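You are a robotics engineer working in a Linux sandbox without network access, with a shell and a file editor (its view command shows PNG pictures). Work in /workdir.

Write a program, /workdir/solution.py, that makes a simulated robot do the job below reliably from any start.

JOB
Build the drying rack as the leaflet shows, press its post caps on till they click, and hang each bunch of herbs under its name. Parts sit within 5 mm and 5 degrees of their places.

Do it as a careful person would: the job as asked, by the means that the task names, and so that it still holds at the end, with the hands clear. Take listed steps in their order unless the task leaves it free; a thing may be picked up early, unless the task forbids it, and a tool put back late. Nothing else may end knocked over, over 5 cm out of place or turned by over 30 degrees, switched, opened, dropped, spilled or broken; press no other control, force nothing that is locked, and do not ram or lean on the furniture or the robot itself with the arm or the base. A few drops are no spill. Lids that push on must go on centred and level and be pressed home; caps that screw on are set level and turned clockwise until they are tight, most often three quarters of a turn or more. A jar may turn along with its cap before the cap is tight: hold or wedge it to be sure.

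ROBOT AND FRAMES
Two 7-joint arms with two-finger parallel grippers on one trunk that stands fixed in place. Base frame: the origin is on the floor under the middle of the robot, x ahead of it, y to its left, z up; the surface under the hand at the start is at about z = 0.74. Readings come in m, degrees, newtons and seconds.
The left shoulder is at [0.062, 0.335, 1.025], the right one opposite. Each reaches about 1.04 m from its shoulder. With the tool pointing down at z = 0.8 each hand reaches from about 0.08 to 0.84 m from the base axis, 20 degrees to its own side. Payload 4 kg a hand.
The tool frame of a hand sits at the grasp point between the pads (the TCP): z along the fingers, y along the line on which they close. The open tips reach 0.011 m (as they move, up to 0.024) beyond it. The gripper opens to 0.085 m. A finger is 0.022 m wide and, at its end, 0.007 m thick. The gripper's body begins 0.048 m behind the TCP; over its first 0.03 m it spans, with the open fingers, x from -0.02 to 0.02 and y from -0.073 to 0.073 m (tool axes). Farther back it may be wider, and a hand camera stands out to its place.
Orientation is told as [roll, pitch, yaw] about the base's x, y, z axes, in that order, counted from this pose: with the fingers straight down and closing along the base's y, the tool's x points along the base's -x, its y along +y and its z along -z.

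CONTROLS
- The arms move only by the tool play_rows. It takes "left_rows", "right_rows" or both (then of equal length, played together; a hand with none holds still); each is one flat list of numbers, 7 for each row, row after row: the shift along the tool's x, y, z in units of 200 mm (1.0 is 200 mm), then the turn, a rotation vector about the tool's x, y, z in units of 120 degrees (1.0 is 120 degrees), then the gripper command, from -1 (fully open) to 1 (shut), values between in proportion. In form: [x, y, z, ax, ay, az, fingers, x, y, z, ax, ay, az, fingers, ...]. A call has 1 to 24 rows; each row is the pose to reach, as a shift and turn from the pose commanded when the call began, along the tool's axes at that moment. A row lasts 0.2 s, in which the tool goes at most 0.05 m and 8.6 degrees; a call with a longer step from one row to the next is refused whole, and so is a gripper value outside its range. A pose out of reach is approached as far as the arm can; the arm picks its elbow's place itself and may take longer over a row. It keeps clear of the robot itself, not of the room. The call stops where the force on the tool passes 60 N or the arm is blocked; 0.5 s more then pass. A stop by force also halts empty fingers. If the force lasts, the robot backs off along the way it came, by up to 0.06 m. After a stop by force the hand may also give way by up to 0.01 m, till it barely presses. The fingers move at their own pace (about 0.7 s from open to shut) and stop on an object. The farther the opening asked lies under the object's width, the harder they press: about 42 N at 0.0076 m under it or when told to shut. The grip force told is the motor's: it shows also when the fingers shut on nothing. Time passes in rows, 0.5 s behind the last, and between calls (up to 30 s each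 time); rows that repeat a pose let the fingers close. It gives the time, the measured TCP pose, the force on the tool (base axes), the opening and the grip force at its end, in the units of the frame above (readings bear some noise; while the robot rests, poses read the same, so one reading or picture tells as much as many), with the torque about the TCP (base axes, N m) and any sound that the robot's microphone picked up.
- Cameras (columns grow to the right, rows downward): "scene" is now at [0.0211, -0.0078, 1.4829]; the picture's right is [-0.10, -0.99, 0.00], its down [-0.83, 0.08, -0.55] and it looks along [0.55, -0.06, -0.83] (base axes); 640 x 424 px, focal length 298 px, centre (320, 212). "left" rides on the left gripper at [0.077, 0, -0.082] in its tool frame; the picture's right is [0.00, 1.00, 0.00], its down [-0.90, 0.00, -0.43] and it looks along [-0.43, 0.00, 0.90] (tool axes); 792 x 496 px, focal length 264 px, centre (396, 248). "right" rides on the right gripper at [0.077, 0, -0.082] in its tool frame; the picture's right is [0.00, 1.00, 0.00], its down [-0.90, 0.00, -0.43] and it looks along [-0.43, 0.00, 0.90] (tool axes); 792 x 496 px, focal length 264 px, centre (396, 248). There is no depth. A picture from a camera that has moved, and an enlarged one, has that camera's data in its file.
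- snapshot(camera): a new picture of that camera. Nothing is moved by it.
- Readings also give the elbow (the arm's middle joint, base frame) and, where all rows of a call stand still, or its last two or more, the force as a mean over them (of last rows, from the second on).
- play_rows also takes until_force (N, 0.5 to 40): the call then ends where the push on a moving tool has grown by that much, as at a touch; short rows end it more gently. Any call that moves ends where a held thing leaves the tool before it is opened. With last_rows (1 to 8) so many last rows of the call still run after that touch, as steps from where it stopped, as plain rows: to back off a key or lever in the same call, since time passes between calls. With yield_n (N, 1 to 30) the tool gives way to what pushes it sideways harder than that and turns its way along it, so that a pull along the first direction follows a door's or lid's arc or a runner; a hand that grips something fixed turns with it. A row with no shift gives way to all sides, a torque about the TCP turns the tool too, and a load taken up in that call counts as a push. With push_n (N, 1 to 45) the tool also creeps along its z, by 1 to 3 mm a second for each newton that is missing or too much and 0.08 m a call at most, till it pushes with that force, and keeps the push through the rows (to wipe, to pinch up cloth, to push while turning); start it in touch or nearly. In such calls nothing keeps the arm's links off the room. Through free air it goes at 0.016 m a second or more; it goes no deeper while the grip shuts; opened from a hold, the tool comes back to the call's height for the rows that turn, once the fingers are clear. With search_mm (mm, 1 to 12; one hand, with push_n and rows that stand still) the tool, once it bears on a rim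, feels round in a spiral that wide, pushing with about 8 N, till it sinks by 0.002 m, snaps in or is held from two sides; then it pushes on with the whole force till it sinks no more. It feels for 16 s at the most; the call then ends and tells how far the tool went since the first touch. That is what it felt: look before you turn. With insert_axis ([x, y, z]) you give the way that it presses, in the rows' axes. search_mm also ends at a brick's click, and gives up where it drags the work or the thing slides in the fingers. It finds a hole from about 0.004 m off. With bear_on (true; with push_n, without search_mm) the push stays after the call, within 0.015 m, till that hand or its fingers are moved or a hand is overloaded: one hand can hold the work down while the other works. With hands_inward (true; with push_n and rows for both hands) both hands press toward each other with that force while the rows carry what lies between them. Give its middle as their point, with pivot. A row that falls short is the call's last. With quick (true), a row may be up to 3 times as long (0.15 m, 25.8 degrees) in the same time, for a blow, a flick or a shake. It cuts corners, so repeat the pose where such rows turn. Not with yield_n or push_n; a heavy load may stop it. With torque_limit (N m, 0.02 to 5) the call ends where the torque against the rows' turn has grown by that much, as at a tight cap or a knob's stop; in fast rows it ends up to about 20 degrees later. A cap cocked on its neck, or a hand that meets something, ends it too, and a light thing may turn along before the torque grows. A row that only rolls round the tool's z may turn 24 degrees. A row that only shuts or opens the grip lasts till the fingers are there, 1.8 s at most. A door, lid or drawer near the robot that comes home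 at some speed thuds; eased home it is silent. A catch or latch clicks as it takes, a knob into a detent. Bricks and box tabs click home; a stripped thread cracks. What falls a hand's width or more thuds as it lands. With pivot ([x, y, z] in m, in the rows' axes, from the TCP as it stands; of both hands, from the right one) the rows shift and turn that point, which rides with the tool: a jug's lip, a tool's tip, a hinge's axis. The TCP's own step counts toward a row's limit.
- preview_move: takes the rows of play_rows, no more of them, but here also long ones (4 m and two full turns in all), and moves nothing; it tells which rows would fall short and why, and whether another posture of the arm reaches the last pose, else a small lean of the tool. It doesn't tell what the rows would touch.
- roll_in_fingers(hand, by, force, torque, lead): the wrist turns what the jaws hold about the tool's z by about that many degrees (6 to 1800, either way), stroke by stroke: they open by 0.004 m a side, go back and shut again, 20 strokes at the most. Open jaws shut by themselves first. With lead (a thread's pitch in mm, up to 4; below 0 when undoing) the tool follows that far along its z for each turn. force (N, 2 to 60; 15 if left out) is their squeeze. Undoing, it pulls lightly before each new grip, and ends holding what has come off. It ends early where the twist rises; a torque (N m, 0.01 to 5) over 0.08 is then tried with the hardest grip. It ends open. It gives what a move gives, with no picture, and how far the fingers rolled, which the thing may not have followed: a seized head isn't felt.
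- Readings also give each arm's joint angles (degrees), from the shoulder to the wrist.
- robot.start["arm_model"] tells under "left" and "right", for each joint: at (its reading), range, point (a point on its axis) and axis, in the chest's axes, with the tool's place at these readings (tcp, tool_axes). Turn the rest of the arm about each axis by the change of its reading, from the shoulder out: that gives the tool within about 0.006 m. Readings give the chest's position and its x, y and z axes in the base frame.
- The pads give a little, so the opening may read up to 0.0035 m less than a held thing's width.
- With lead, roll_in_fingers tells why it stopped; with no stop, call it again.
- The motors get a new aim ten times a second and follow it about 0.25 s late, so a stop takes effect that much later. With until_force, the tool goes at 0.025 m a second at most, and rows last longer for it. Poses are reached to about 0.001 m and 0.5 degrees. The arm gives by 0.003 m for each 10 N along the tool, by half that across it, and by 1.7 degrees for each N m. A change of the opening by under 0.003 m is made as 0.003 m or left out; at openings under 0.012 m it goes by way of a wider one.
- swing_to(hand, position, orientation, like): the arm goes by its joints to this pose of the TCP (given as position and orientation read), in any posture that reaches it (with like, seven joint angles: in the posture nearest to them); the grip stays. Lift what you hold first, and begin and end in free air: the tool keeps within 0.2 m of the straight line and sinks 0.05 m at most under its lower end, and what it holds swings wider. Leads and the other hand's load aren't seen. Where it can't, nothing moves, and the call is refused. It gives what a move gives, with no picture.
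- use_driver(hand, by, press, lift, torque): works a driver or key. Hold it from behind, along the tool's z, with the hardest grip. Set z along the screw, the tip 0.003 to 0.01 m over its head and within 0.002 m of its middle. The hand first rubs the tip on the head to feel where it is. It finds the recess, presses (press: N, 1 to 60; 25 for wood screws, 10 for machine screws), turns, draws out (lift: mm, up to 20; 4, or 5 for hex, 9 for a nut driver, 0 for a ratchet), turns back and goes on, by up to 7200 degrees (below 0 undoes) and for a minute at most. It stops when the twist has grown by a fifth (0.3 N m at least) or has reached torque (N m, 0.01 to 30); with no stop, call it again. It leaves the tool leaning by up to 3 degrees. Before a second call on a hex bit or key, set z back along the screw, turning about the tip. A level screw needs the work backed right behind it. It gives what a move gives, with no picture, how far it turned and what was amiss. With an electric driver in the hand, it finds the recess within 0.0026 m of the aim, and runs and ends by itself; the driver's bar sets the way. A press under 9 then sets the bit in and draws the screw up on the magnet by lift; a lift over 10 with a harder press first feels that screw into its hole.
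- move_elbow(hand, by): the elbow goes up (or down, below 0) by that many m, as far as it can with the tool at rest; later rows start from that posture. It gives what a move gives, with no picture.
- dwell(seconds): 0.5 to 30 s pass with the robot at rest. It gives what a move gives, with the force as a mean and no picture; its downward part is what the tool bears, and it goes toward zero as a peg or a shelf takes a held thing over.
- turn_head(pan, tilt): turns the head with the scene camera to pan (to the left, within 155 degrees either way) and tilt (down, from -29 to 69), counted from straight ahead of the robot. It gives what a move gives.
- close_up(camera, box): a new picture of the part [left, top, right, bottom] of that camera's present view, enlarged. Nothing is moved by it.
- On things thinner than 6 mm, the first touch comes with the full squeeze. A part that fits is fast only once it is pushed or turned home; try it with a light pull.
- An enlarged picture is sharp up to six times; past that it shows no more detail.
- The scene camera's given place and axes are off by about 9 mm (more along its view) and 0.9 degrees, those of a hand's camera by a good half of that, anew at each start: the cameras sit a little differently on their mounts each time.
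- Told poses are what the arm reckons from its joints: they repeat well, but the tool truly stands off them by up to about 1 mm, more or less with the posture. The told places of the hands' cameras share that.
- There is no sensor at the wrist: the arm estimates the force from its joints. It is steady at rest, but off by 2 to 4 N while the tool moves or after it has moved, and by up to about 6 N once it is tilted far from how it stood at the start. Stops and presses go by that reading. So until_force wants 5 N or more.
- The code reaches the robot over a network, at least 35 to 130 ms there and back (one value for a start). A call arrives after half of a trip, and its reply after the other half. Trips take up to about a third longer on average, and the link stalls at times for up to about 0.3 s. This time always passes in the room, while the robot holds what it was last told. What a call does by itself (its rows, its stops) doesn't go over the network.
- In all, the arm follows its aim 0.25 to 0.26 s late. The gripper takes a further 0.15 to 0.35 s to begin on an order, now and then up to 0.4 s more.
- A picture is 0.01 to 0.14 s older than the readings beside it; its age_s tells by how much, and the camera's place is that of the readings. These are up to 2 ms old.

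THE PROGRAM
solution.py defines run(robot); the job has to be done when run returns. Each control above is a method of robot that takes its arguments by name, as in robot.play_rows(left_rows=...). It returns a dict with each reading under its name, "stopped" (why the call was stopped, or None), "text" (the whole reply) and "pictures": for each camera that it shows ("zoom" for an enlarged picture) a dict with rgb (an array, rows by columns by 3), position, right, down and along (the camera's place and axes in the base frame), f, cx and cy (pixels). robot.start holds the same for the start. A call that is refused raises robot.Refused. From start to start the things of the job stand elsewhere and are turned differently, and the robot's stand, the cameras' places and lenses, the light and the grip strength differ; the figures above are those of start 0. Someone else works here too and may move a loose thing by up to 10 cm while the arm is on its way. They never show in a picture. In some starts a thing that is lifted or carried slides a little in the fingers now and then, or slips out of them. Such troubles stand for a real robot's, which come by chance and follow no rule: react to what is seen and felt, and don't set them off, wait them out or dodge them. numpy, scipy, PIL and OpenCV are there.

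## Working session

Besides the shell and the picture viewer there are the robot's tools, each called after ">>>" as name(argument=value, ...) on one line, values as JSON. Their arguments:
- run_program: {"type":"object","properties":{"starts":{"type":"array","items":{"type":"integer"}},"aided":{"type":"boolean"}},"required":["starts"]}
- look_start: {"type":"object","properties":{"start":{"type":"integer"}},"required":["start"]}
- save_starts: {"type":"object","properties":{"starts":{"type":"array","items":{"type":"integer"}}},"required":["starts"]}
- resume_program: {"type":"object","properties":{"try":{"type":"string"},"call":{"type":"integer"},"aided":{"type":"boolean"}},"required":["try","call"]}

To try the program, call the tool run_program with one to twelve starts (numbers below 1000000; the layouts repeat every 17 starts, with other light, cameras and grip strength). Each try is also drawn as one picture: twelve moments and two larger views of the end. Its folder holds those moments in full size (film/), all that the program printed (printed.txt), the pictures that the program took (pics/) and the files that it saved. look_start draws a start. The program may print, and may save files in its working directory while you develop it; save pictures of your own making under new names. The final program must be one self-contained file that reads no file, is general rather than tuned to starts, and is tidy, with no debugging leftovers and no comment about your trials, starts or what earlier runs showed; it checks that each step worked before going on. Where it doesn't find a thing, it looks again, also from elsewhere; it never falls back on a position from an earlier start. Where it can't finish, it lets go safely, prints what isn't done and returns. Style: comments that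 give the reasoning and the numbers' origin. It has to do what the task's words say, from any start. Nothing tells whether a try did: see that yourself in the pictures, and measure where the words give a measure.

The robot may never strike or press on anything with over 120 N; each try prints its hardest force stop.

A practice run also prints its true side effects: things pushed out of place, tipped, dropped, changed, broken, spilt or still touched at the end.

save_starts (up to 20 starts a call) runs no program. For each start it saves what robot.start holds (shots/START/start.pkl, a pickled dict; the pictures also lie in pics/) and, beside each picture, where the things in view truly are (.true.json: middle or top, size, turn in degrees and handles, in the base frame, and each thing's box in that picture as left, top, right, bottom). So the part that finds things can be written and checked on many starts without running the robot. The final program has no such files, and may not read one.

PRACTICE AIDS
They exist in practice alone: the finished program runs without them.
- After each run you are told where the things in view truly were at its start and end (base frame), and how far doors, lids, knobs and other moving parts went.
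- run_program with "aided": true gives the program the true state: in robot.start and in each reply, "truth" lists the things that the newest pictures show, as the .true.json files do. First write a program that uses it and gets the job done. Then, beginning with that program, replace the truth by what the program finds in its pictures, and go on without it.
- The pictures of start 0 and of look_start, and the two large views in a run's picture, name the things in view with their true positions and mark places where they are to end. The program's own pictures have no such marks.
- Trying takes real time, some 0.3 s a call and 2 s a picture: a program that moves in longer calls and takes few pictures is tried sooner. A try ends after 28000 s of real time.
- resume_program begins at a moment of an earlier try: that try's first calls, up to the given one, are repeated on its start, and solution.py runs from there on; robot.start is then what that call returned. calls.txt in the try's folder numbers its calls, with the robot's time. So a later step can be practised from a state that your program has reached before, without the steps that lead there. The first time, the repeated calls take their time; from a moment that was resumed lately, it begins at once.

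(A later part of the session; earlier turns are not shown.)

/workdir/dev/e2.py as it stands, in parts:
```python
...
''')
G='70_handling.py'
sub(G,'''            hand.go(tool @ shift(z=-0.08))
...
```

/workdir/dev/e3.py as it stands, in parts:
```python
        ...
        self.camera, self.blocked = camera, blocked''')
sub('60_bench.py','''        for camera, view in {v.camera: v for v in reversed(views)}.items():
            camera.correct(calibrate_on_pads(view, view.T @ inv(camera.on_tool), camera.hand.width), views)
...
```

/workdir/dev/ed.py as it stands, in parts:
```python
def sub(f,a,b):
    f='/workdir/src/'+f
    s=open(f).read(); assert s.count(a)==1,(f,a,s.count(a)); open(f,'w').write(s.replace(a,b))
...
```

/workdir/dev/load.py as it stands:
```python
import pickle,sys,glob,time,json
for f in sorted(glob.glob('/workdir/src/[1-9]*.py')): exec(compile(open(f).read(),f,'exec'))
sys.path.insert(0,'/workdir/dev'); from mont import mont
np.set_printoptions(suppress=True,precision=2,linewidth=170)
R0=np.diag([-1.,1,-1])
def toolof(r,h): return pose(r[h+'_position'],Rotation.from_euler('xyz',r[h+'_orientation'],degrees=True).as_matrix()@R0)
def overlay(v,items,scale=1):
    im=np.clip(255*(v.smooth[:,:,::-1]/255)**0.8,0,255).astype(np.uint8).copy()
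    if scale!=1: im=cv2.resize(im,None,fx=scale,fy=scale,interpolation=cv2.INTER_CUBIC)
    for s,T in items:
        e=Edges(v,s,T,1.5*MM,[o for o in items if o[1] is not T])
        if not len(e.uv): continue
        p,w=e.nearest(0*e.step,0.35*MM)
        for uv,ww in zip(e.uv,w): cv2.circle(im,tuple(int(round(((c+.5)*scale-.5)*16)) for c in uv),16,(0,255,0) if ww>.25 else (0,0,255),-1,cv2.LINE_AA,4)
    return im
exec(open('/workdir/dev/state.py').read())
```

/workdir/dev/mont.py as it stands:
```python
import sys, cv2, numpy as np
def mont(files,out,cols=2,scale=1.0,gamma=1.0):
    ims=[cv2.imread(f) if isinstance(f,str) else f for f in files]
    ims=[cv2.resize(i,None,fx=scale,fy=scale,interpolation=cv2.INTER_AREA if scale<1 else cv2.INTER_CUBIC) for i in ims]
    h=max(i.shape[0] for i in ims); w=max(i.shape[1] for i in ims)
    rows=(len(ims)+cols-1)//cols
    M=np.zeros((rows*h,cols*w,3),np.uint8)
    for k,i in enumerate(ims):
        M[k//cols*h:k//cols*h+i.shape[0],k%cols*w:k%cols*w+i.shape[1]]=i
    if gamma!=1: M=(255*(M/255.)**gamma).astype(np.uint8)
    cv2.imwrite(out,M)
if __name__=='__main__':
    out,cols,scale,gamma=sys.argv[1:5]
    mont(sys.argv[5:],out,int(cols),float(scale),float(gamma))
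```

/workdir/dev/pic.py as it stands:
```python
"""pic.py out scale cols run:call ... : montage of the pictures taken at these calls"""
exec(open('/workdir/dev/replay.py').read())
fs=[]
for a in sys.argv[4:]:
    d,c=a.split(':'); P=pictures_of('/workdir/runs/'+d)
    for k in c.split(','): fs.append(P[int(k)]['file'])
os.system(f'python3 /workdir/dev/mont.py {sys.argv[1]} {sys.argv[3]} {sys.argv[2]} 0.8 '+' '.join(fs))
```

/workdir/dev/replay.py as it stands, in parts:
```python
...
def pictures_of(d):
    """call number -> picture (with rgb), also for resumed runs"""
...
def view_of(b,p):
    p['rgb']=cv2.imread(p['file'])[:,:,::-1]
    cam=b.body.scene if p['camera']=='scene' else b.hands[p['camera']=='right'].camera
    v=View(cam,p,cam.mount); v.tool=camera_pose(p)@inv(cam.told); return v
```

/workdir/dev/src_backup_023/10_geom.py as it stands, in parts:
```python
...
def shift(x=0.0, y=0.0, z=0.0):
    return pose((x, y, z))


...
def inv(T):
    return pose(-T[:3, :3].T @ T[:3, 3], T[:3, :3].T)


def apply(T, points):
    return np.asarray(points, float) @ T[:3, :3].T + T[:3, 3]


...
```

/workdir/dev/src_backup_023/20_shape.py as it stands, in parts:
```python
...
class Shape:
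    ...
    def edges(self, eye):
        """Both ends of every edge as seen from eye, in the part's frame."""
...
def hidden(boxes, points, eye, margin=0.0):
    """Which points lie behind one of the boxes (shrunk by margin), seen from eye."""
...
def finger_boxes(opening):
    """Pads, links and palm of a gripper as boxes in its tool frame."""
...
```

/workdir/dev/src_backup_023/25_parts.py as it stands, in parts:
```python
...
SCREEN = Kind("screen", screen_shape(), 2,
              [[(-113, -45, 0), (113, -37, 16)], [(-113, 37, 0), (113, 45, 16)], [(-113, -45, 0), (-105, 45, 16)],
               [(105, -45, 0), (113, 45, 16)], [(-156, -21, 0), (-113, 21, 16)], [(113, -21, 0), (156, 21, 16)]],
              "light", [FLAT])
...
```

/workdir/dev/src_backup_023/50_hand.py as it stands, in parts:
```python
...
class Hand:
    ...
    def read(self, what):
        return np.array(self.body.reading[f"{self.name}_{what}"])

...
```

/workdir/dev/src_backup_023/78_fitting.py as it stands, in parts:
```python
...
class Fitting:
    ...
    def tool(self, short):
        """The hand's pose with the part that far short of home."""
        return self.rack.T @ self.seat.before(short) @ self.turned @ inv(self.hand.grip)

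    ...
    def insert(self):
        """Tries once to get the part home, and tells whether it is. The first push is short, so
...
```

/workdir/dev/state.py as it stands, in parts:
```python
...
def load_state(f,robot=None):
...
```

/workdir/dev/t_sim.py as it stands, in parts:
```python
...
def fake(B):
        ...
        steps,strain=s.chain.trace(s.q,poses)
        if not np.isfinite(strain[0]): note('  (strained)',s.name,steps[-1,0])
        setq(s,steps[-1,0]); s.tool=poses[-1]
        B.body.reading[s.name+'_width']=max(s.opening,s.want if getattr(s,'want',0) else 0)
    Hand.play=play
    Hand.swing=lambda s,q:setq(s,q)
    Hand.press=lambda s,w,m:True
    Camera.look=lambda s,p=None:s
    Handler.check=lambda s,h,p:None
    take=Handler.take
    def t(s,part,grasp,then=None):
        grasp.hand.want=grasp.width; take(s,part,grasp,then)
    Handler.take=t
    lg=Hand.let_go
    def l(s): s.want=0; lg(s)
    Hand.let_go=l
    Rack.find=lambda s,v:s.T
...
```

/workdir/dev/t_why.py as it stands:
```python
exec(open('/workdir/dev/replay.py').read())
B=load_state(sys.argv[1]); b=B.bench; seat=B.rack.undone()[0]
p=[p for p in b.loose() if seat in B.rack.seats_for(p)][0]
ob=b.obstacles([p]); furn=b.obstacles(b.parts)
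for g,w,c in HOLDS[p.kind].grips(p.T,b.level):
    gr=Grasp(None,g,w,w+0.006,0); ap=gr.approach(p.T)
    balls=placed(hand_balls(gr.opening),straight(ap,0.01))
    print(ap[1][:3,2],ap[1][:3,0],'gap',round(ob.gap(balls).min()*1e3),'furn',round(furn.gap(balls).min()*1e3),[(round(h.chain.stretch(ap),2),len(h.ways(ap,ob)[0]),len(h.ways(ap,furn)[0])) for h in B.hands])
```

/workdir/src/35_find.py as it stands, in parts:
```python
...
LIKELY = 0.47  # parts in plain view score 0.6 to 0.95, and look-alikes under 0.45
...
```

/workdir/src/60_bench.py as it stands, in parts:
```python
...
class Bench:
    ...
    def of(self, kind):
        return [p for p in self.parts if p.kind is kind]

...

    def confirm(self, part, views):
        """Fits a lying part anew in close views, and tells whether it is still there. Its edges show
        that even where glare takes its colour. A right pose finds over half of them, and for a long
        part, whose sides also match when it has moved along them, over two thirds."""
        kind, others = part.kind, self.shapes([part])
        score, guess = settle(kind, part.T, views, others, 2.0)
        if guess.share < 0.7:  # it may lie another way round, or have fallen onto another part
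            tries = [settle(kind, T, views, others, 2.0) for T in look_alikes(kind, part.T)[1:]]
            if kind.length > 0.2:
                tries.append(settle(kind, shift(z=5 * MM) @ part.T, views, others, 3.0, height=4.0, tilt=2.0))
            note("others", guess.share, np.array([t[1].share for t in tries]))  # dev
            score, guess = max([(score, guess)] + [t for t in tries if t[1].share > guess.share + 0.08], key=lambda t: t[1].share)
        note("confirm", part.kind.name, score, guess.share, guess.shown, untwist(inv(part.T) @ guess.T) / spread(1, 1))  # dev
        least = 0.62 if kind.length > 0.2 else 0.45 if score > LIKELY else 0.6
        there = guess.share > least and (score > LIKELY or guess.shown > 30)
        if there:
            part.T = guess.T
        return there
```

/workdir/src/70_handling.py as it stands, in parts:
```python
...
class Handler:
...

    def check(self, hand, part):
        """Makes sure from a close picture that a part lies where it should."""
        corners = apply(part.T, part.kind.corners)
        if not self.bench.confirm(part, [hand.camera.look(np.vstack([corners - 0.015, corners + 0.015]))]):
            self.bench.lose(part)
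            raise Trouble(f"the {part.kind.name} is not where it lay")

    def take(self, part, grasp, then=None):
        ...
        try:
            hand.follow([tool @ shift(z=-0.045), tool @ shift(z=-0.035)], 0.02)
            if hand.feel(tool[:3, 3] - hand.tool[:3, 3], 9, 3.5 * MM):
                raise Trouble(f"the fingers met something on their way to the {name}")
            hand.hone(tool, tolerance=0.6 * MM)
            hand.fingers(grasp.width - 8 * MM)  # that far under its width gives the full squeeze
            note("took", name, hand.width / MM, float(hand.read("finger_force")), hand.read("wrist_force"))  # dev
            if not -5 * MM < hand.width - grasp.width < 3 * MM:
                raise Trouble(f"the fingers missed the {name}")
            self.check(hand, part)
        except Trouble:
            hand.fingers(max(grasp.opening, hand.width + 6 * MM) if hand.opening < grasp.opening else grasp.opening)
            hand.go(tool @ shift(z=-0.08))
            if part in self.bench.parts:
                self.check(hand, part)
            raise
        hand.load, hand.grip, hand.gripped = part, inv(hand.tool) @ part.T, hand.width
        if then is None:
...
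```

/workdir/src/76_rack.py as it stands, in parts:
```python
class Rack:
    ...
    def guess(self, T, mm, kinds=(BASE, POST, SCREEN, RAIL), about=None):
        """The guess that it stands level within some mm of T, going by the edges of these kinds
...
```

```bash
cd /workdir && cat src/25_parts.py; python3 dev/t_why.py /tmp/fail_13.pkl | sed 's/np.float64//g' | head -14
```

```text
# The sizes are in mm, measured on the parts in close pictures. The rack's frame is the base's:
# x along it, y to the back, z up from its underside. The lettered side is its front.
POST_X = 135           # sockets, screen ears and rail holes from the middle
SOCKET_TOP = 34
SOCKET_FLOOR = 4
POST_SHOULDER = 241    # from the post's foot, as are the next two
POST_TIP = 270
KEY_HOLES = (52, 94)   # middles of the 9 x 13 holes for the 8 x 12 keys
RAIL_HEIGHT = 18
CAP_HEIGHT = 28
PEG_PITCH = 39
PEG_TIP = 49           # from the rail's middle line; the knob is its last 6 mm
LOOP = 13.5            # from the middle of a bunch's diamond loop to its corners


def base_shape():
    s = Shape()
    s.box((-160, -55, 0), (160, 55, 18.5))
    for x in (-POST_X, POST_X):
        s.collar(x, 44, 20.8, 18.5, SOCKET_TOP, without=[(2, 0)])
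    return s.done()


def post_shape():
    """Its foot is at the origin and its key holes run along y."""
    s = Shape()
    s.box((-10, -10, 0), (10, 10, POST_SHOULDER))
    s.rod((0, 0, POST_SHOULDER), (0, 0, POST_TIP - 3), 6)
    s.rod((0, 0, POST_TIP - 3), (0, 0, POST_TIP), 6, 3.5)
    s.ring((0, 0, POST_TIP), X, Y, 3.5, 8)
    s.solid((-4.5, -4.5, POST_SHOULDER), (4.5, 4.5, POST_TIP))
    for z, side in itertools.product(KEY_HOLES, (-1, 1)):
        s.mouth((0, 10 * side, z), 4.5 * X, 6.4 * Z, side * Y)
    return s.done()


def screen_shape():
    s = Shape()
    s.box_edges((-113, -45, 0), (113, 45, 16))
    s.mouth((0, 0, 16), 105 * X, 37 * Y, Z)
    for side in (-1, 1):
        s.solid((-113, 45 * side, 0), (113, 37 * side, 16))
        s.solid((114 * side, -45, 0), (105 * side, 45, 16))
        s.collar(POST_X * side, 42, 22.5, 0, 16, without=[(0, int(side < 0))])
        s.mouth((POST_X * side, 0, 0), 11.25 * X, 11.25 * Y, -Z)
    return s.done()


def peg_x(index):
    return (index - 2.5) * PEG_PITCH


def rail_shape():
    """Its pegs point to the front, each under a 37 x 17 label."""
    s = Shape()
    s.box((-152, -12, 0), (152, 12, RAIL_HEIGHT))
    for side, z in itertools.product((-1, 1), (0, RAIL_HEIGHT)):
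        s.ring((POST_X * side, 0, z), X, Y, 6.5)
    for x in map(peg_x, range(6)):
        s.rod((x, -12, 9), (x, 6 - PEG_TIP, 9), 2.9)
        s.rod((x, 6 - PEG_TIP, 9), (x, 3.5 - PEG_TIP, 9), 3, 4.8)
        s.rod((x, 2.5 - PEG_TIP, 9), (x, -PEG_TIP, 9), 4.8, 2.8)
        s.solid((x - 2.2, -12, 6.8), (x + 2.2, -PEG_TIP, 11.2))
        corners = np.array([(-1, -1, 0), (1, -1, 0), (1, 1, 0), (-1, 1, 0)]) * (18.5, 8.5, 0) + (x, 0, RAIL_HEIGHT)
        for i in range(4):
            s.line(corners[i - 1], corners[i])
    return s.done()


def key_shape():
    """Its shaft runs along y from the origin, where the head begins. The tip tapers sideways only."""
    s = Shape()
    s.box((-10, -29, -6), (10, 0, 6))
    s.box((-4, 0, -6), (4, 37, 6), without=[(1, 0), (1, 1)])
    s.solid((-1.6, 37, -6), (1.6, 42, 6))
    for a in (-1, 1):
        s.line((-1.6, 42, 6 * a), (1.6, 42, 6 * a), Y, a * Z)
        s.line((1.6 * a, 42, -6), (1.6 * a, 42, 6))
        for b in (-1, 1):
            s.line((4 * a, 37, 6 * b), (1.6 * a, 42, 6 * b), a * X, b * Z)
    return s.done()


def cap_shape():
    """Its mouth is at the origin and its dome at +z."""
    s = Shape()
    profile = ((0, 11), (15, 11), (19, 10.3), (23, 8.4), (26, 5.5))
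    for (z0, r0), (z1, r1) in zip(profile, profile[1:]):
        s.rod((0, 0, z0), (0, 0, z1), r0, r1)
    s.ring((0, 0, 0), X, Y, 10.8)
    s.ring((0, 0, 0), X, Y, 6.3, 12)
    s.solid((-9.8, -4.5, 0), (9.8, 4.5, 19))
    s.solid((-4.5, -9.8, 0), (4.5, 9.8, 19))
    s.solid((-7.6, -7.6, 0), (7.6, 7.6, 20))
    s.solid((-4, -4, 0), (4, 4, 27))
    return s.done()


def bunch_shape():
    """The middle of its loop is the origin; it hangs along -z, and a peg passes along y."""
    s = Shape()
    corners = LOOP * np.array([X, Z, -X, -Z])
    for i in range(4):
        s.rod(corners[i - 1], corners[i], 1.1)
    s.rod((0, 0, -36), (0, 0, -19), 6.2)      # the twine
    s.rod((0, 0, -19), (0, 0, -13.5), 4.5)    # the stems' ends
    s.solid((-4.3, -4.3, -50), (4.3, 4.3, -14))
    s.solid((-8, -7, -70), (8, 7, -50))
    s.solid((-13, -11, -104), (13, 11, -70))
    return s.done()


def pad_shape(opening):
    """What a hand's own camera sees of its 22 x 37.5 pads, in the tool frame: the dark inner
    faces and the pale strips beside them."""
    s = Shape()
    y, z = opening / 2 / MM, tip_reach(opening) / MM
    for side in (-1, 1):
        s.line((-11, side * y, z - 3), (-11, side * y, z - 37))
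        s.line((-8, side * y, z), (8, side * y, z))
        for out in (1.1, 6.3):
            s.line((11, side * (y + out), z - 3), (11, side * (y + out), z - 37))
        s.line((11, side * (y + 1.5), z - 37.5), (11, side * (y + 6), z - 37.5))
    return s.done()


class Kind:
    """A kind of part: its shape, how many the kit has, its outer bulk (boxes, mm), its tone
    and the ways it can lie on the table, the usual one first."""

    def __init__(self, name, shape, count, bulk, tone, lies):
        self.name, self.shape, self.count, self.tone = name, shape, count, tone
        self.bulk = np.sort(np.array(bulk, float), axis=1) * MM
        self.corners = np.array([c for lo, hi in self.bulk for c in itertools.product(*zip(lo, hi))])
        self.middle = (self.corners.min(0) + self.corners.max(0)) / 2
        self.length = np.ptp(self.corners, axis=0).max()
        self.balls = self.filled()
        self.rests = [shift(z=-apply(R, self.corners - self.middle)[:, 2].min()) @ R @ pose(-self.middle) for R in lies]

    def filled(self):
        """The bulk filled with balls (x, y, z, radius), for keeping it clear while it is carried."""
        balls = []
        for lo, hi in self.bulk:
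            radius = max((hi - lo).min() / 2, 6 * MM)
            steps = [np.linspace(a + radius, b - radius, int((b - a) / radius / 2.5) + 1) if b - a > 2.6 * radius
                     else [(a + b) / 2] for a, b in zip(lo, hi)]
            balls += [(*c, 1.3 * radius) for c in itertools.product(*steps)]
        return np.array(balls)


FLAT = np.eye(4)
BASE = Kind("base", base_shape(), 1, [[(-160, -55, 0), (160, 55, 18.5)], [(-157, -22, 18), (-113, 22, 34)],
                                      [(113, -22, 18), (157, 22, 34)]], "dark", [FLAT])
POST = Kind("post", post_shape(), 2, [[(-10, -10, 0), (10, 10, 241)], [(-6, -6, 241), (6, 6, 270)]], "light",
            [turn(Y, 90), turn(X, 90)])
SCREEN = Kind("screen", screen_shape(), 2,
              [[(-113, -45, 0), (113, -37, 16)], [(-113, 37, 0), (113, 45, 16)], [(-113, -45, 0), (-105, 45, 16)],
               [(105, -45, 0), (113, 45, 16)], [(-156, -21, 0), (-113, 21, 16)], [(113, -21, 0), (156, 21, 16)]],
              "light", [FLAT])
RAIL = Kind("rail", rail_shape(), 1, [[(-152, -12, 0), (152, 12, 18)]]
            + [[(peg_x(i) - 4, -PEG_TIP, 5), (peg_x(i) + 4, -12, 13)] for i in range(6)], "light", [FLAT])
KEY = Kind("key", key_shape(), 4, [[(-10, -29, -6), (10, 0, 6)], [(-4, 0, -6), (4, 42, 6)]], "dark", [FLAT])
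CAP = Kind("cap", cap_shape(), 2, [[(-11, -11, 0), (11, 11, 20)], [(-7, -7, 20), (7, 7, 28)]], "dark", [turn(X, 90)])
BUNCH = Kind("bunch", bunch_shape(), 6, [[(-15, -12, -108), (15, 12, -68)], [(-9, -8, -68), (9, 8, -48)],
                                         [(-6, -6, -48), (6, 6, -14)], [(-14, -1, -14), (14, 1, 15)]], "herb", [turn(X, 90)])
KINDS = (SCREEN, BASE, RAIL, POST, BUNCH, KEY, CAP)  # large first: their outlines hold look-alikes of the small


[ 0.71  0.05 -0.71] [-0.71 -0.05 -0.71] gap 0 furn 11 [((1.06), 0, 0), ((0.64), 10, 10)]
[ 0.61  0.04 -0.79] [-0.79 -0.06 -0.61] gap 0 furn 11 [((1.09), 0, 0), ((0.68), 10, 10)]
[ 0.5   0.04 -0.87] [-0.86 -0.06 -0.5 ] gap 0 furn 11 [((1.11), 0, 0), ((0.73), 10, 10)]
[ 0.38  0.03 -0.92] [-0.92 -0.07 -0.38] gap -1 furn 10 [((1.15), 0, 0), ((0.78), 10, 10)]
[ 0.26  0.02 -0.97] [-0.96 -0.07 -0.26] gap -1 furn 10 [((1.18), 0, 0), ((0.84), 10, 10)]
[ 0.13  0.01 -0.99] [-0.99 -0.07 -0.13] gap -1 furn 10 [((1.22), 0, 0), ((0.9), 10, 10)]
[ 0.  0. -1.] [-1.   -0.07 -0.  ] gap -1 furn 11 [((1.27), 0, 0), ((0.97), 10, 10)]
[-0.13 -0.01 -0.99] [-0.99 -0.07  0.13] gap -1 furn 10 [((1.32), 0, 0), ((1.04), 0, 0)]
[-0.26 -0.02 -0.97] [-0.96 -0.07  0.26] gap -1 furn 10 [((1.37), 0, 0), ((1.1), 0, 0)]
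[-0.38 -0.03 -0.92] [-0.92 -0.07  0.38] gap -1 furn 10 [((1.42), 0, 0), ((1.17), 0, 0)]
[-0.5  -0.04 -0.87] [-0.86 -0.06  0.5 ] gap -2 furn 11 [((1.47), 0, 0), ((1.23), 0, 0)]
[-0.61 -0.04 -0.79] [-0.79 -0.06  0.61] gap -2 furn 11 [((1.52), 0, 0), ((1.29), 0, 0)]
[-0.71 -0.05 -0.71] [-0.71 -0.05  0.71] gap -30 furn -30 [((1.56), 0, 0), ((1.34), 0, 0)]
[-0.71 -0.05 -0.71] [ 0.71  0.05 -0.71] gap -33 furn -33 [((1.56), 0, 0), ((1.34), 0, 0)]
```

```bash
cd /workdir && cat > dev/t_cf.py <<'E'
"""confirm on the last picture of runs, for the part that it is centred on"""
exec(open('/workdir/dev/replay.py').read())
def show(*a): pass
for d in sys.argv[1:]:
    f=max(glob.glob(d+'/state_*.pkl'),key=lambda f:int(f.split('_')[-1][:-4]))
    if f.endswith('state_0.pkl'): continue
    B=load_state(f); b=B.bench; pics=pictures_of(d); n=max(pics); v=view_of(B,pics[n])
    tcp=v.tool@shift(z=0.08) if pics[n]['camera']!='scene' else None
    p=min([p for p in b.parts if not p.seat],key=lambda p:np.linalg.norm((p.middle-tcp[:3,3])[:2]))
    print(d,n,p.kind.name,p.middle); t=time.time(); print('  ->',b.confirm(p,[v]),round(time.time()-t,1))
E
python3 dev/t_cf.py runs/025_start{48,54,55,58,60,61,62}; for s in 48 54 55 58 60 61 62; do tail -1 runs/025_start$s/calls.txt; done
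```

```text
runs/025_start48 379 cap [0.79 0.55 0.75]
others 0.3 [0.26 0.53 0.53 0.15 0.83 0.8  0.24 0.54 0.6  0.16 0.26]
confirm cap 0.91 0.83 46 [ -0.59  -0.05  22.97  -0.   169.79   0.01]
  -> True 0.3
runs/025_start54 63 post [ 0.42 -0.04  0.75]
others 0.41 [0.44 0.4 ]
confirm post 0.0 0.41 91 [-0.01 -6.85  0.18 -1.69  0.    0.01]
  -> False 0.1
runs/025_start55 293 screen [0.62 0.14 0.75]
others 0.53 [0.52]
confirm screen 0.4 0.53 217 [ 0.93 -0.65 -0.52  0.01 -0.09  0.34]
  -> False 0.1
runs/025_start58 263 key [ 0.72 -0.53  0.75]
others 0.0 []
confirm key 0.0 0.0 105 [ 0.07 -0.01  0.    0.    0.   -0.18]
  -> False 0.0
runs/025_start60 386 cap [0.64 0.48 0.75]
others 0.32 [0.18 0.6  0.58 0.12 0.8  0.8  0.15 0.56 0.58 0.16 0.23]
confirm cap 0.9 0.8 50 [ -0.14   0.04  23.38  -0.   170.88  -0.01]
  -> True 0.3
runs/025_start61 388 cap [0.45 0.49 0.75]
others 0.32 [0.28 0.4  0.53 0.54 0.21 0.27 0.28 0.09 0.56 0.17 0.24]
confirm cap 0.72 0.56 48 [ 10.01  -0.14   8.67   0.01 -82.62   0.  ]
  -> True 0.3
runs/025_start62 443 cap [0.45 0.43 0.75]
confirm cap 0.81 0.74 68 [ 0.14  0.25 -0.61  0.04 -1.78  0.  ]
  -> True 0.0
379 682.2 s close_up
63 139.0 s snapshot
293 552.3 s snapshot
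263 509.4 s close_up
386 724.7 s close_up
388 706.8 s close_up
443 783.1 s close_up
```

```bash
cd /workdir && python3 dev/pic.py pics/m.png 0.8 2 025_start55:293 025_start61:388 025_start54:63 025_start58:263
```

```text
(no output)
```

View /workdir/pics/m.png

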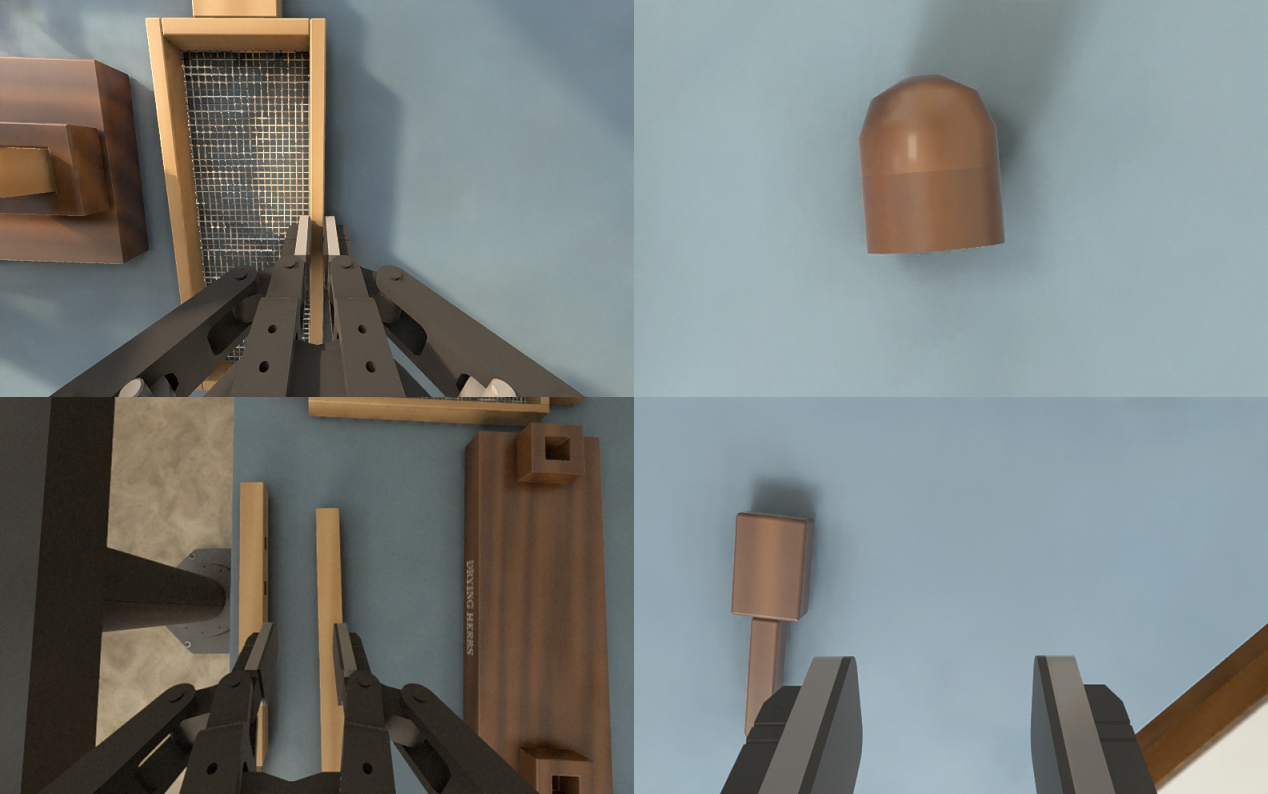

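```bash
cd /workdir && for k in screen post rail base key cap bunch; do echo -n "$k: "; cat runs/020*/notes.txt runs/023*/notes.txt runs/025*/notes.txt | grep "confirm $k" | awk '{print $6"/"$5}' | sort -n | head -16 | tr '\n' ' '; cat runs/020*/notes.txt runs/023*/notes.txt runs/025*/notes.txt | grep -c "confirm $k"; done; tail -22 runs/025_start55/notes.txt | head -8 | cut -c1-160
```

```text
screen: 0.35/0.27 0.71/0.84 0.71/0.85 0.73/0.86 0.74/0.85 0.77/0.0 0.77/0.0 0.77/0.79 0.77/0.87 0.79/0.8 0.79/0.89 0.79/0.9 0.8/0.83 0.8/0.88 0.81/0.0 0.81/0.0 101
post: 0.0/0.0 0.24/0.31 0.37/0.68 0.42/0.5 0.49/0.72 0.55/0.72 0.56/0.73 0.58/0.54 0.8/0.88 0.87/0.91 0.88/0.76 0.89/0.83 0.89/0.92 0.9/0.93 0.9/0.94 0.91/0.9 112
rail: 0.24/0.2 0.79/0.85 0.83/0.88 0.84/0.88 0.85/0.85 0.86/0.86 0.86/0.86 0.86/0.9 0.87/0.88 0.87/0.88 0.87/0.9 0.88/0.92 0.89/0.89 0.89/0.89 0.89/0.91 0.89/0.92 96
base: 0.69/0.84 0.71/0.0 0.72/0.86 0.73/0.86 0.74/0.87 0.74/0.87 0.74/0.87 0.76/0.88 0.76/0.88 0.76/0.88 0.77/0.0 0.77/0.84 0.78/0.86 0.78/0.88 0.78/0.89 0.79/0.89 40
key: 0.0/0.0 0.71/0.85 0.74/0.87 0.74/0.87 0.75/0.87 0.76/0.88 0.76/0.88 0.77/0.87 0.77/0.88 0.78/0.88 0.78/0.89 0.79/0.88 0.8/0.89 0.81/0.88 0.82/0.68 0.82/0.9 219
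cap: 0.09/0.06 0.15/0.58 0.19/0.56 0.2/0.53 0.22/0.61 0.28/0.55 0.28/0.61 0.29/0.45 0.3/0.59 0.3/0.64 0.3/0.65 0.33/0.64 0.33/0.66 0.35/0.66 0.35/0.67 0.37/0.63 108
bunch: 0.42/0.62 0.56/0.65 0.57/0.78 0.63/0.73 0.67/0.72 0.68/0.76 0.68/0.79 0.68/0.84 0.68/0.84 0.69/0.73 0.69/0.74 0.69/0.84 0.71/0.8 0.71/0.84 0.72/0.81 0.72/0.85 182
    builder.work()
    ~~~~~~~~~~~~^^
  File "solution.py", line 2523, in work
    self.advance()
    ~~~~~~~~~~~~^^
  File "solution.py", line 2493, in advance
    self.fetch(seat)
    ~~~~~~~~~~^^^^^^
```

```bash
cd /workdir && grep -v "^ " runs/025_start55/notes.txt | tail -9 | cut -c1-160; grep -h "confirm screen" runs/023*/notes.txt runs/025*/notes.txt | awk '{print $6, $5, $7}' | sort -n | head -12; cat src/30_fit.py
```

```text
[281 523s] CHECKPOINT 7
[281 523s] fill the upper screen left 3.07 [0.62 0.14 0.75]
[281 523s] rows right 2 to [-67.06   3.07 -32.25  97.62   1.66  79.79 -10.44] strain 0.06 0.0
[283 532s] swing left 3 [  53.2   41.4   27.6  127.6 -144.2   61.    71.6] to [  3.37  65.48 -30.08  39.79  21.24  92.94 155.  ] 0.74
[289 546s] confirm screen 0.95 0.95 145 [ 0.38  0.07 -0.24  0.03 -0.06  0.04]
[292 552s] took screen 8.1 42.6 [2.2 0.7 0. ]
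[293 552s] Traceback (most recent call last):
TypeError: can't multiply sequence by non-int of type 'numpy.bool'

0.71 0.84 145
0.71 0.85 137
0.74 0.85 144
0.77 0.0 129
0.77 0.0 133
0.77 0.79 149
0.79 0.89 119
0.79 0.9 162
0.81 0.0 109
0.81 0.0 118
0.82 0.0 141
0.83 0.9 145
# ---------------------------------------------------------------- pictures and edge fitting

def camera_pose(picture):
    axes = np.array([picture["right"], picture["down"], picture["along"]]).T
    return pose(picture["position"], Rotation.from_matrix(axes).as_matrix())


def unblocked(points, eye):
    return np.zeros(len(points), bool)


class View:
    """A picture with its camera. mount corrects the camera's told place; blocked tells which
    points the robot itself hides."""

    def __init__(self, camera, picture, mount=np.eye(4), blocked=unblocked):
        self.camera, self.blocked = camera, blocked
        self.T = camera_pose(picture) @ mount
        self.f, self.centre = picture["f"], np.array([picture["cx"], picture["cy"]]) - 0.5
        self.smooth = cv2.GaussianBlur(np.asarray(picture["rgb"], np.float32), (0, 0), 0.7)
        self.size = np.array(self.smooth.shape[1::-1])

    @property
    def eye(self):
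        return self.T[:3, 3]

    def project(self, points, T=None):
        """Pixels and depths of points, for the camera at T if given."""
        c = apply(inv(self.T if T is None else T), points)
        return self.f * c[..., :2] / np.maximum(c[..., 2:], 1e-3) + self.centre, c[..., 2]

    def shows(self, points, border=3):
        uv, depth = self.project(points)
        seen = (depth > 0.03) & (uv > border).all(-1) & (uv < self.size - 1 - border).all(-1)
        seen[seen] = ~self.blocked(points[seen], self.eye)
        return seen

    def at(self, image, uv):
        """Values of an image of this view at any array of pixels."""
        flat = uv.reshape(-1, 2).astype(np.float32)
        count = len(flat)
        flat = np.resize(flat, (count // 1000 + 1, 1000, 2))  # OpenCV limits a map's sides
        values = cv2.remap(image, flat, None, cv2.INTER_LINEAR, borderMode=cv2.BORDER_REPLICATE)
        return values.reshape(flat.size // 2, -1)[:count].reshape(uv.shape[:-1] + image.shape[2:])


class Edges:
    """Short pieces of a shape's visible edges in one view, each with the picture's edge
    strength along a line across it, out to reach (m at the part) on either side."""

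    STEPS = 41  # samples on each line

    def __init__(self, view, shape, T, reach, others=(), keep=None):
        self.view = view
        eye = apply(inv(T), view.eye)
        a, b = shape.edges(eye)
        # Pieces of about 10 pixels, but 2 to 8 mm: long enough to average the grain away.
        piece = np.clip(10 * np.linalg.norm((a + b) / 2 - eye, axis=1) / view.f, 2 * MM, 8 * MM)
        counts = np.maximum(1, np.linalg.norm(b - a, axis=1) // piece).astype(int)
        edge = np.repeat(np.arange(len(a)), counts)
        part = np.concatenate([(np.arange(n) + 0.5) / n for n in counts])
        half = ((b - a) / counts[:, None] * 0.35)[edge]
        points = a[edge] + part[:, None] * (b - a)[edge]
        if keep is not None:
            points, half = points[keep(points)], half[keep(points)]
        world = apply(T, points)
        seen = view.shows(world, 6)
        seen[seen] = ~hidden(shape.boxes, (points + 1.2 * MM * unit(eye - points))[seen], eye, 0.25 * MM)
        for other, place in others:
            near = apply(inv(place), world[seen] + 1.2 * MM * unit(view.eye - world[seen]))
            seen[seen] = ~hidden(other.boxes, near, apply(inv(place), view.eye))
        uv, depth = view.project(world)
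        along = view.project(apply(T, points + half))[0] - uv
        seen &= np.linalg.norm(along, axis=1) > 0.14 * view.f * np.linalg.norm(half, axis=1) / np.abs(depth)
        self.points, self.uv, along = points[seen], uv[seen], along[seen]
        self.normal = unit(along)[:, ::-1] * (1, -1)
        self.pixel = depth[seen] / view.f  # size of a pixel at each piece, m
        self.step = np.maximum(reach / self.pixel / (self.STEPS // 2), 0.25)  # pixels
        self.strength = self.profiles(along) if seen.any() else np.zeros((0, self.STEPS))

    def profiles(self, along):
        offsets = np.arange(self.STEPS) - self.STEPS // 2
        line = self.uv[:, None] + (self.step[:, None] * offsets)[..., None] * self.normal[:, None]
        gap = (np.maximum(self.step, 1.0)[:, None] * self.normal)[:, None]
        ahead, behind = (sum(self.view.at(self.view.smooth, line + t * along[:, None] + side)
                             for t in np.linspace(-1, 1, 5)) / 5 for side in (gap, -gap))
        # Taken relative to the light about it, an edge is as strong in the shade as in the sun.
        r, g, b = ((ahead - behind) / (ahead.mean(1, keepdims=True) + 14)).transpose(2, 0, 1)
        return np.sqrt(((r + g + b) / 3) ** 2 + (r - b) ** 2 + (g - (r + b) / 2) ** 2)

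    def offsets(self, T, camera):
        """Where the pieces fall on their lines (pixels) for these poses of part and camera."""
        uv = self.view.project(apply(T, self.points), camera)[0]
        return np.sum((uv - self.uv) * self.normal, axis=1)

    def nearest(self, offsets, width):
        """The edge that best suits each piece, as an offset, with a weight from 0 to 1. Strong
        edges count more, and those further off than width (m) less."""
        g = self.strength
        mid = g[:, 1:-1]
        peak = (mid > g[:, :-2]) & (mid >= g[:, 2:])
        fine = 0.5 * (g[:, :-2] - g[:, 2:]) / np.minimum(g[:, :-2] - 2 * mid + g[:, 2:], -1e-6)
        place = (np.arange(1, self.STEPS - 1) - self.STEPS // 2 + np.clip(fine, -1, 1)) * self.step[:, None]
        width = np.maximum(width / self.pixel, 0.7)[:, None]
        worth = peak * mid ** 2 / (mid ** 2 + 0.12 ** 2) / (1 + ((place - offsets[:, None]) / width) ** 2) ** 2
        best = worth.argmax(1)[:, None]
        return np.take_along_axis(place, best, 1)[:, 0], np.take_along_axis(worth, best, 1)[:, 0]

    @property
    def noise(self):
        """Scatter of a measured edge in pixels: a third of a pixel, and 0.15 mm for its easing."""
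        return np.hypot(0.35, 0.15 * MM / self.pixel)


def slopes(function, count):
    """Derivatives at zero of a function of so many small numbers."""
    value = function(np.zeros(count))
    return np.array([function(1e-5 * e) - value for e in np.eye(count)]).T / 1e-5


def best_offset(edges, J, sigma):
    """Searches the range that sigma allows for the change of pose that lays most pieces on
    edges. Plain descent would settle on whichever edge happens to be next."""
    rng = np.random.default_rng(0)
    strength = np.vstack([e.strength for e in edges]).astype(np.float32)
    rows = np.arange(0, len(J), 1 + len(J) // 500)
    strength = strength / (strength + 0.2)
    J = (J / np.concatenate([e.step for e in edges])[:, None])[rows]
    best = np.zeros(len(sigma))
    for scale, blur in ((1.0, 2.0), (0.4, 1.3), (0.15, 0.8)):
        smooth = cv2.GaussianBlur(strength, (13, 1), blur, borderType=cv2.BORDER_CONSTANT)
        tries = best + np.vstack([0 * best, rng.normal(size=(1200, len(sigma))) * sigma * scale])
        index = np.clip(np.rint(tries @ J.T).astype(int) + Edges.STEPS // 2, 0, Edges.STEPS - 1)
        score = smooth[rows, index].mean(1) * (1 - 0.01 * np.sum((tries / sigma) ** 2, axis=1))
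        best = tries[score.argmax()]
    return best


class Guess:
    """A pose that fit() may improve: T may be off by sigma along and about the axes of frame.
    With a shape it is a part's pose, and keep may choose the edges to go by. Without one it is
    the correction of a camera's place, in the camera's own axes."""

    def __init__(self, shape, T, sigma, frame, keep=None):
        self.shape, self.T, self.sigma, self.frame, self.keep = shape, T, np.maximum(sigma, 1e-6), frame, keep
        self.shown = 0    # how many pieces of its edges are in view
        self.share = 0.0  # of these, how many were found where the pose puts them
        self.score = 0.0  # the same as a sum, to choose between poses that show more or fewer edges

    def at(self, x):
        return self.frame @ twist(x) @ inv(self.frame) @ self.T

    def reach(self):
        """How far its edges may lie from where they are expected."""
        points = 0.7 * Z[None] if self.shape is None else apply(self.T, self.shape.edges(Z)[0])
        if self.keep is not None:
            points = points[self.keep(apply(inv(self.T), points))]
        lever = np.linalg.norm(apply(inv(self.frame), points), axis=1).max(initial=0)
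        return 2.5 * max(self.sigma[:3].max(), lever * self.sigma[3:].max())


def fit(guesses, views, others=(), cameras=None):
    """Moves the guesses till their edges match the views. others are (shape, pose) of things
    that may hide them; cameras maps a camera to the guess of its correction."""
    cameras = cameras or {}
    unknowns = list(guesses) + list(cameras.values())
    slot = {id(u): slice(6 * i, 6 * i + 6) for i, u in enumerate(unknowns)}
    sigma = np.concatenate([u.sigma for u in unknowns])
    x = np.zeros(len(sigma))
    told = {id(v): v.T for v in views}

    def eye(view, x):
        camera = cameras.get(view.camera)
        return told[id(view)] if camera is None else told[id(view)] @ camera.at(x[slot[id(camera)]])

    def offsets(guess, edges, x):
        return edges.offsets(guess.at(x[slot[id(guess)]]), eye(edges.view, x))

    def measure(reach):
        """All edge pieces, with how each moves with the unknowns."""
        pieces, rows = [], []
        for view in views:
            view.T = eye(view, x)
            for g in guesses:
                rest = list(others) + [(o.shape, o.at(x[slot[id(o)]])) for o in guesses if o is not g]
                edges = Edges(view, g.shape, g.at(x[slot[id(g)]]), reach(g), rest, g.keep)
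                if len(edges.uv):
                    J = np.zeros((len(edges.uv), len(x)))
                    for u in filter(None, (g, cameras.get(view.camera))):
                        spot = np.eye(len(x))[slot[id(u)]]
                        J[:, slot[id(u)]] = slopes(lambda d: offsets(g, edges, x + d @ spot), 6)
                    pieces.append((g, edges))
                    rows.append(J)
        return pieces, np.vstack(rows or [np.zeros((0, len(x)))])

    def search(group, reach):
        pieces, J = measure(reach)
        for u in group:
            mine = np.abs(J[:, slot[id(u)]]).sum(1) > 0
            ends = np.cumsum([len(e.uv) for _, e in pieces])
            edges = [e for (_, e), end in zip(pieces, ends) if mine[end - 1]]
            if edges:
                x[slot[id(u)]] += best_offset(edges, J[mine][:, slot[id(u)]], u.sigma)

    loose = [c for c in cameras.values() if c.reach() > 3 * MM]
    if loose:
        search(loose, lambda g: min(max(c.reach() for c in loose), 45 * MM))
    search(guesses, lambda g: np.clip(g.reach(), 2 * MM, 20 * MM))
    found = {}
    for reach in (3 * MM, 1.5 * MM):
        pieces, J = measure(lambda g: reach)
        if not pieces:
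            break
        noise = np.concatenate([e.noise for _, e in pieces])
        for width in np.geomspace(reach / 3, 0.35 * MM, 4):
            now = [offsets(g, e, x) for g, e in pieces]
            found = {(id(g), id(e)): e.nearest(o, width) for (g, e), o in zip(pieces, now)}
            place, weight = np.hstack(list(found.values()))
            # Neighbouring pieces share their errors, so four count as one against the prior.
            w = weight / noise ** 2 / 4
            x += np.linalg.solve(J.T * w @ J + np.diag(sigma ** -2), J.T @ (w * (place - np.concatenate(now))) - x / sigma ** 2)
    for view in views:
        view.T = eye(view, x)
    for u in unknowns:
        weights = np.concatenate([w for (owner, _), (_, w) in found.items() if owner == id(u)] or [[]])
        u.T, u.shown = u.at(x[slot[id(u)]]), len(weights)
        u.share, u.score = np.sum(weights > 0.25) / max(u.shown, 8), np.sum(weights - 0.3)
```

```bash
cd /workdir && cat > /tmp/t1.py <<'E'
exec(open('/workdir/dev/replay.py').read())
def show(*a): pass
d='runs/025_start55'
B=load_state(d+'/state_281.pkl'); b=B.bench; pics=pictures_of(d)
p=[p for p in b.of(SCREEN) if not p.seat][0]
for n,w in ((289,0.02),(293,0.0081)):
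    v=view_of(B,pics[n]); into=inv(v.tool); fb=finger_boxes(w)
    v.blocked=lambda pts,eye: hidden(fb,apply(into,pts),apply(into,eye))
    print(b.confirm(p,[v]))
cv2.imwrite('pics/m.png',overlay(v,[(SCREEN.shape,p.T)],1.5))
E
python3 /tmp/t1.py
```

```text
confirm screen 0.95 0.95 145 [ 0.38  0.07 -0.24  0.03 -0.06  0.04]
True
others 0.69 [0.7]
confirm screen 0.85 0.69 120 [ 0.48 -0.79 -0.39 -0.01 -0.    0.28]
True
```

View /workdir/pics/m.png

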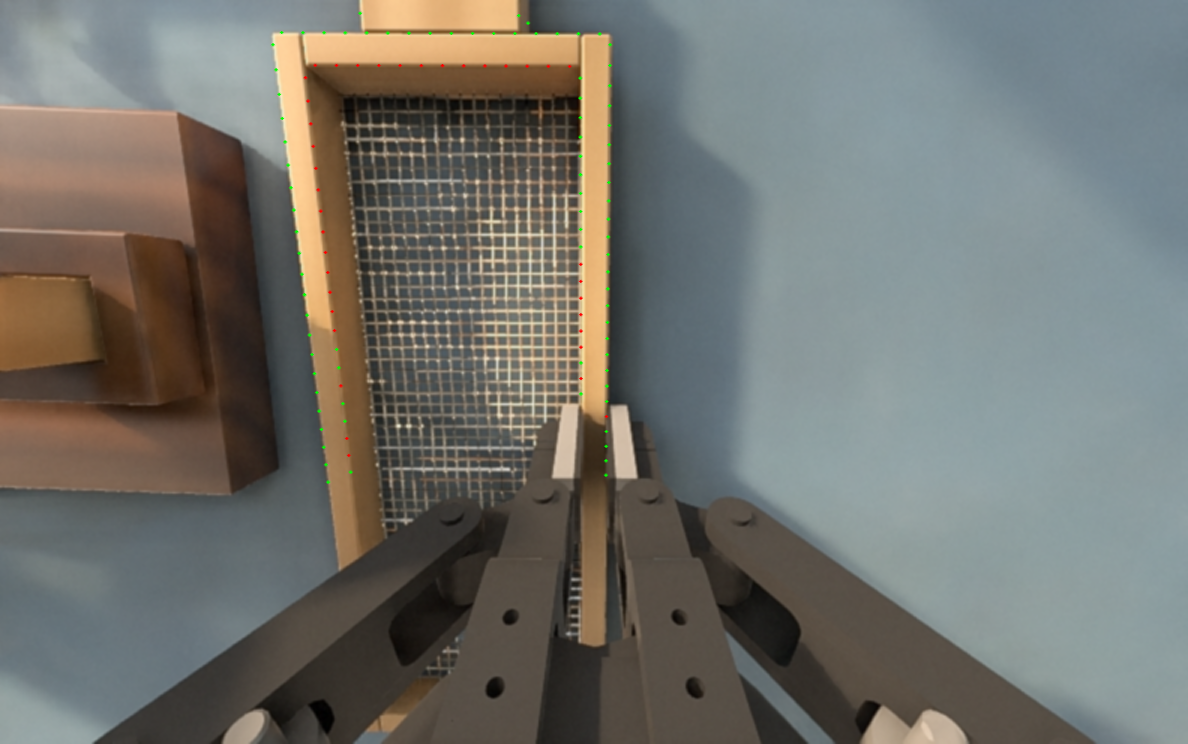

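```bash
cd /workdir && python3 - <<'E'
import sys; sys.path.insert(0,'/workdir/dev')
from ed import sub, cut
sub('60_bench.py','''    def confirm(self, part, views):
        """Fits a lying part anew in close views, and tells whether it is still there. Its edges show
        that even where glare takes its colour. A right pose finds over half of them, and for a long
        part, whose sides also match when it has moved along them, over two thirds."""''','''    def confirm(self, part, views, felt=False):
        """Fits a lying part anew in close views, and tells whether it is still there. A right pose
        finds over half of its edges. More are wanted where glare takes its colour, and of a long
        part, whose sides also match when it has moved along them, unless the fingers have felt it."""''')
sub('60_bench.py','''        least = 0.62 if kind.length > 0.2 else 0.45 if score > LIKELY else 0.6
        there = guess.share > least and''','''        doubtful = not felt and (kind.length > 0.2 or score <= LIKELY)
        there = guess.share > (0.62 if doubtful else 0.45) and''')
sub('70_handling.py','''    def check(self, hand, part):''','''    def check(self, hand, part, felt=False):''')
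sub('70_handling.py','''corners + 0.015]))]):''','''corners + 0.015]))], felt):''')
sub('70_handling.py','''missed the {name}")
            self.check(hand, part)''','''missed the {name}")
            self.check(hand, part, felt=True)''')
E
sed -i 's/Handler.check=lambda s,h,p:None/Handler.check=lambda s,h,p,felt=False:None/' dev/t_sim.py; python3 /tmp/t1.py; python3 dev/t_sim.py runs/025_start52/state_29.pkl; python3 dev/names.py; python3 dev/build.py dev troubles=10
```

```text
confirm screen 0.95 0.95 145 [ 0.38  0.07 -0.24  0.03 -0.06  0.04]
True
others 0.69 [0.7]
confirm screen 0.85 0.69 120 [ 0.48 -0.79 -0.39 -0.01 -0.    0.28]
True
== runs/025_start52/state_29.pkl OK 24 s
   
undefined set()
unused ['_get', '_none', '_io', '_os', 'persistent_id', 'persistent_load', '_js']
unknown self attrs set()
unread attrs {'wood'}
2653 lines
```

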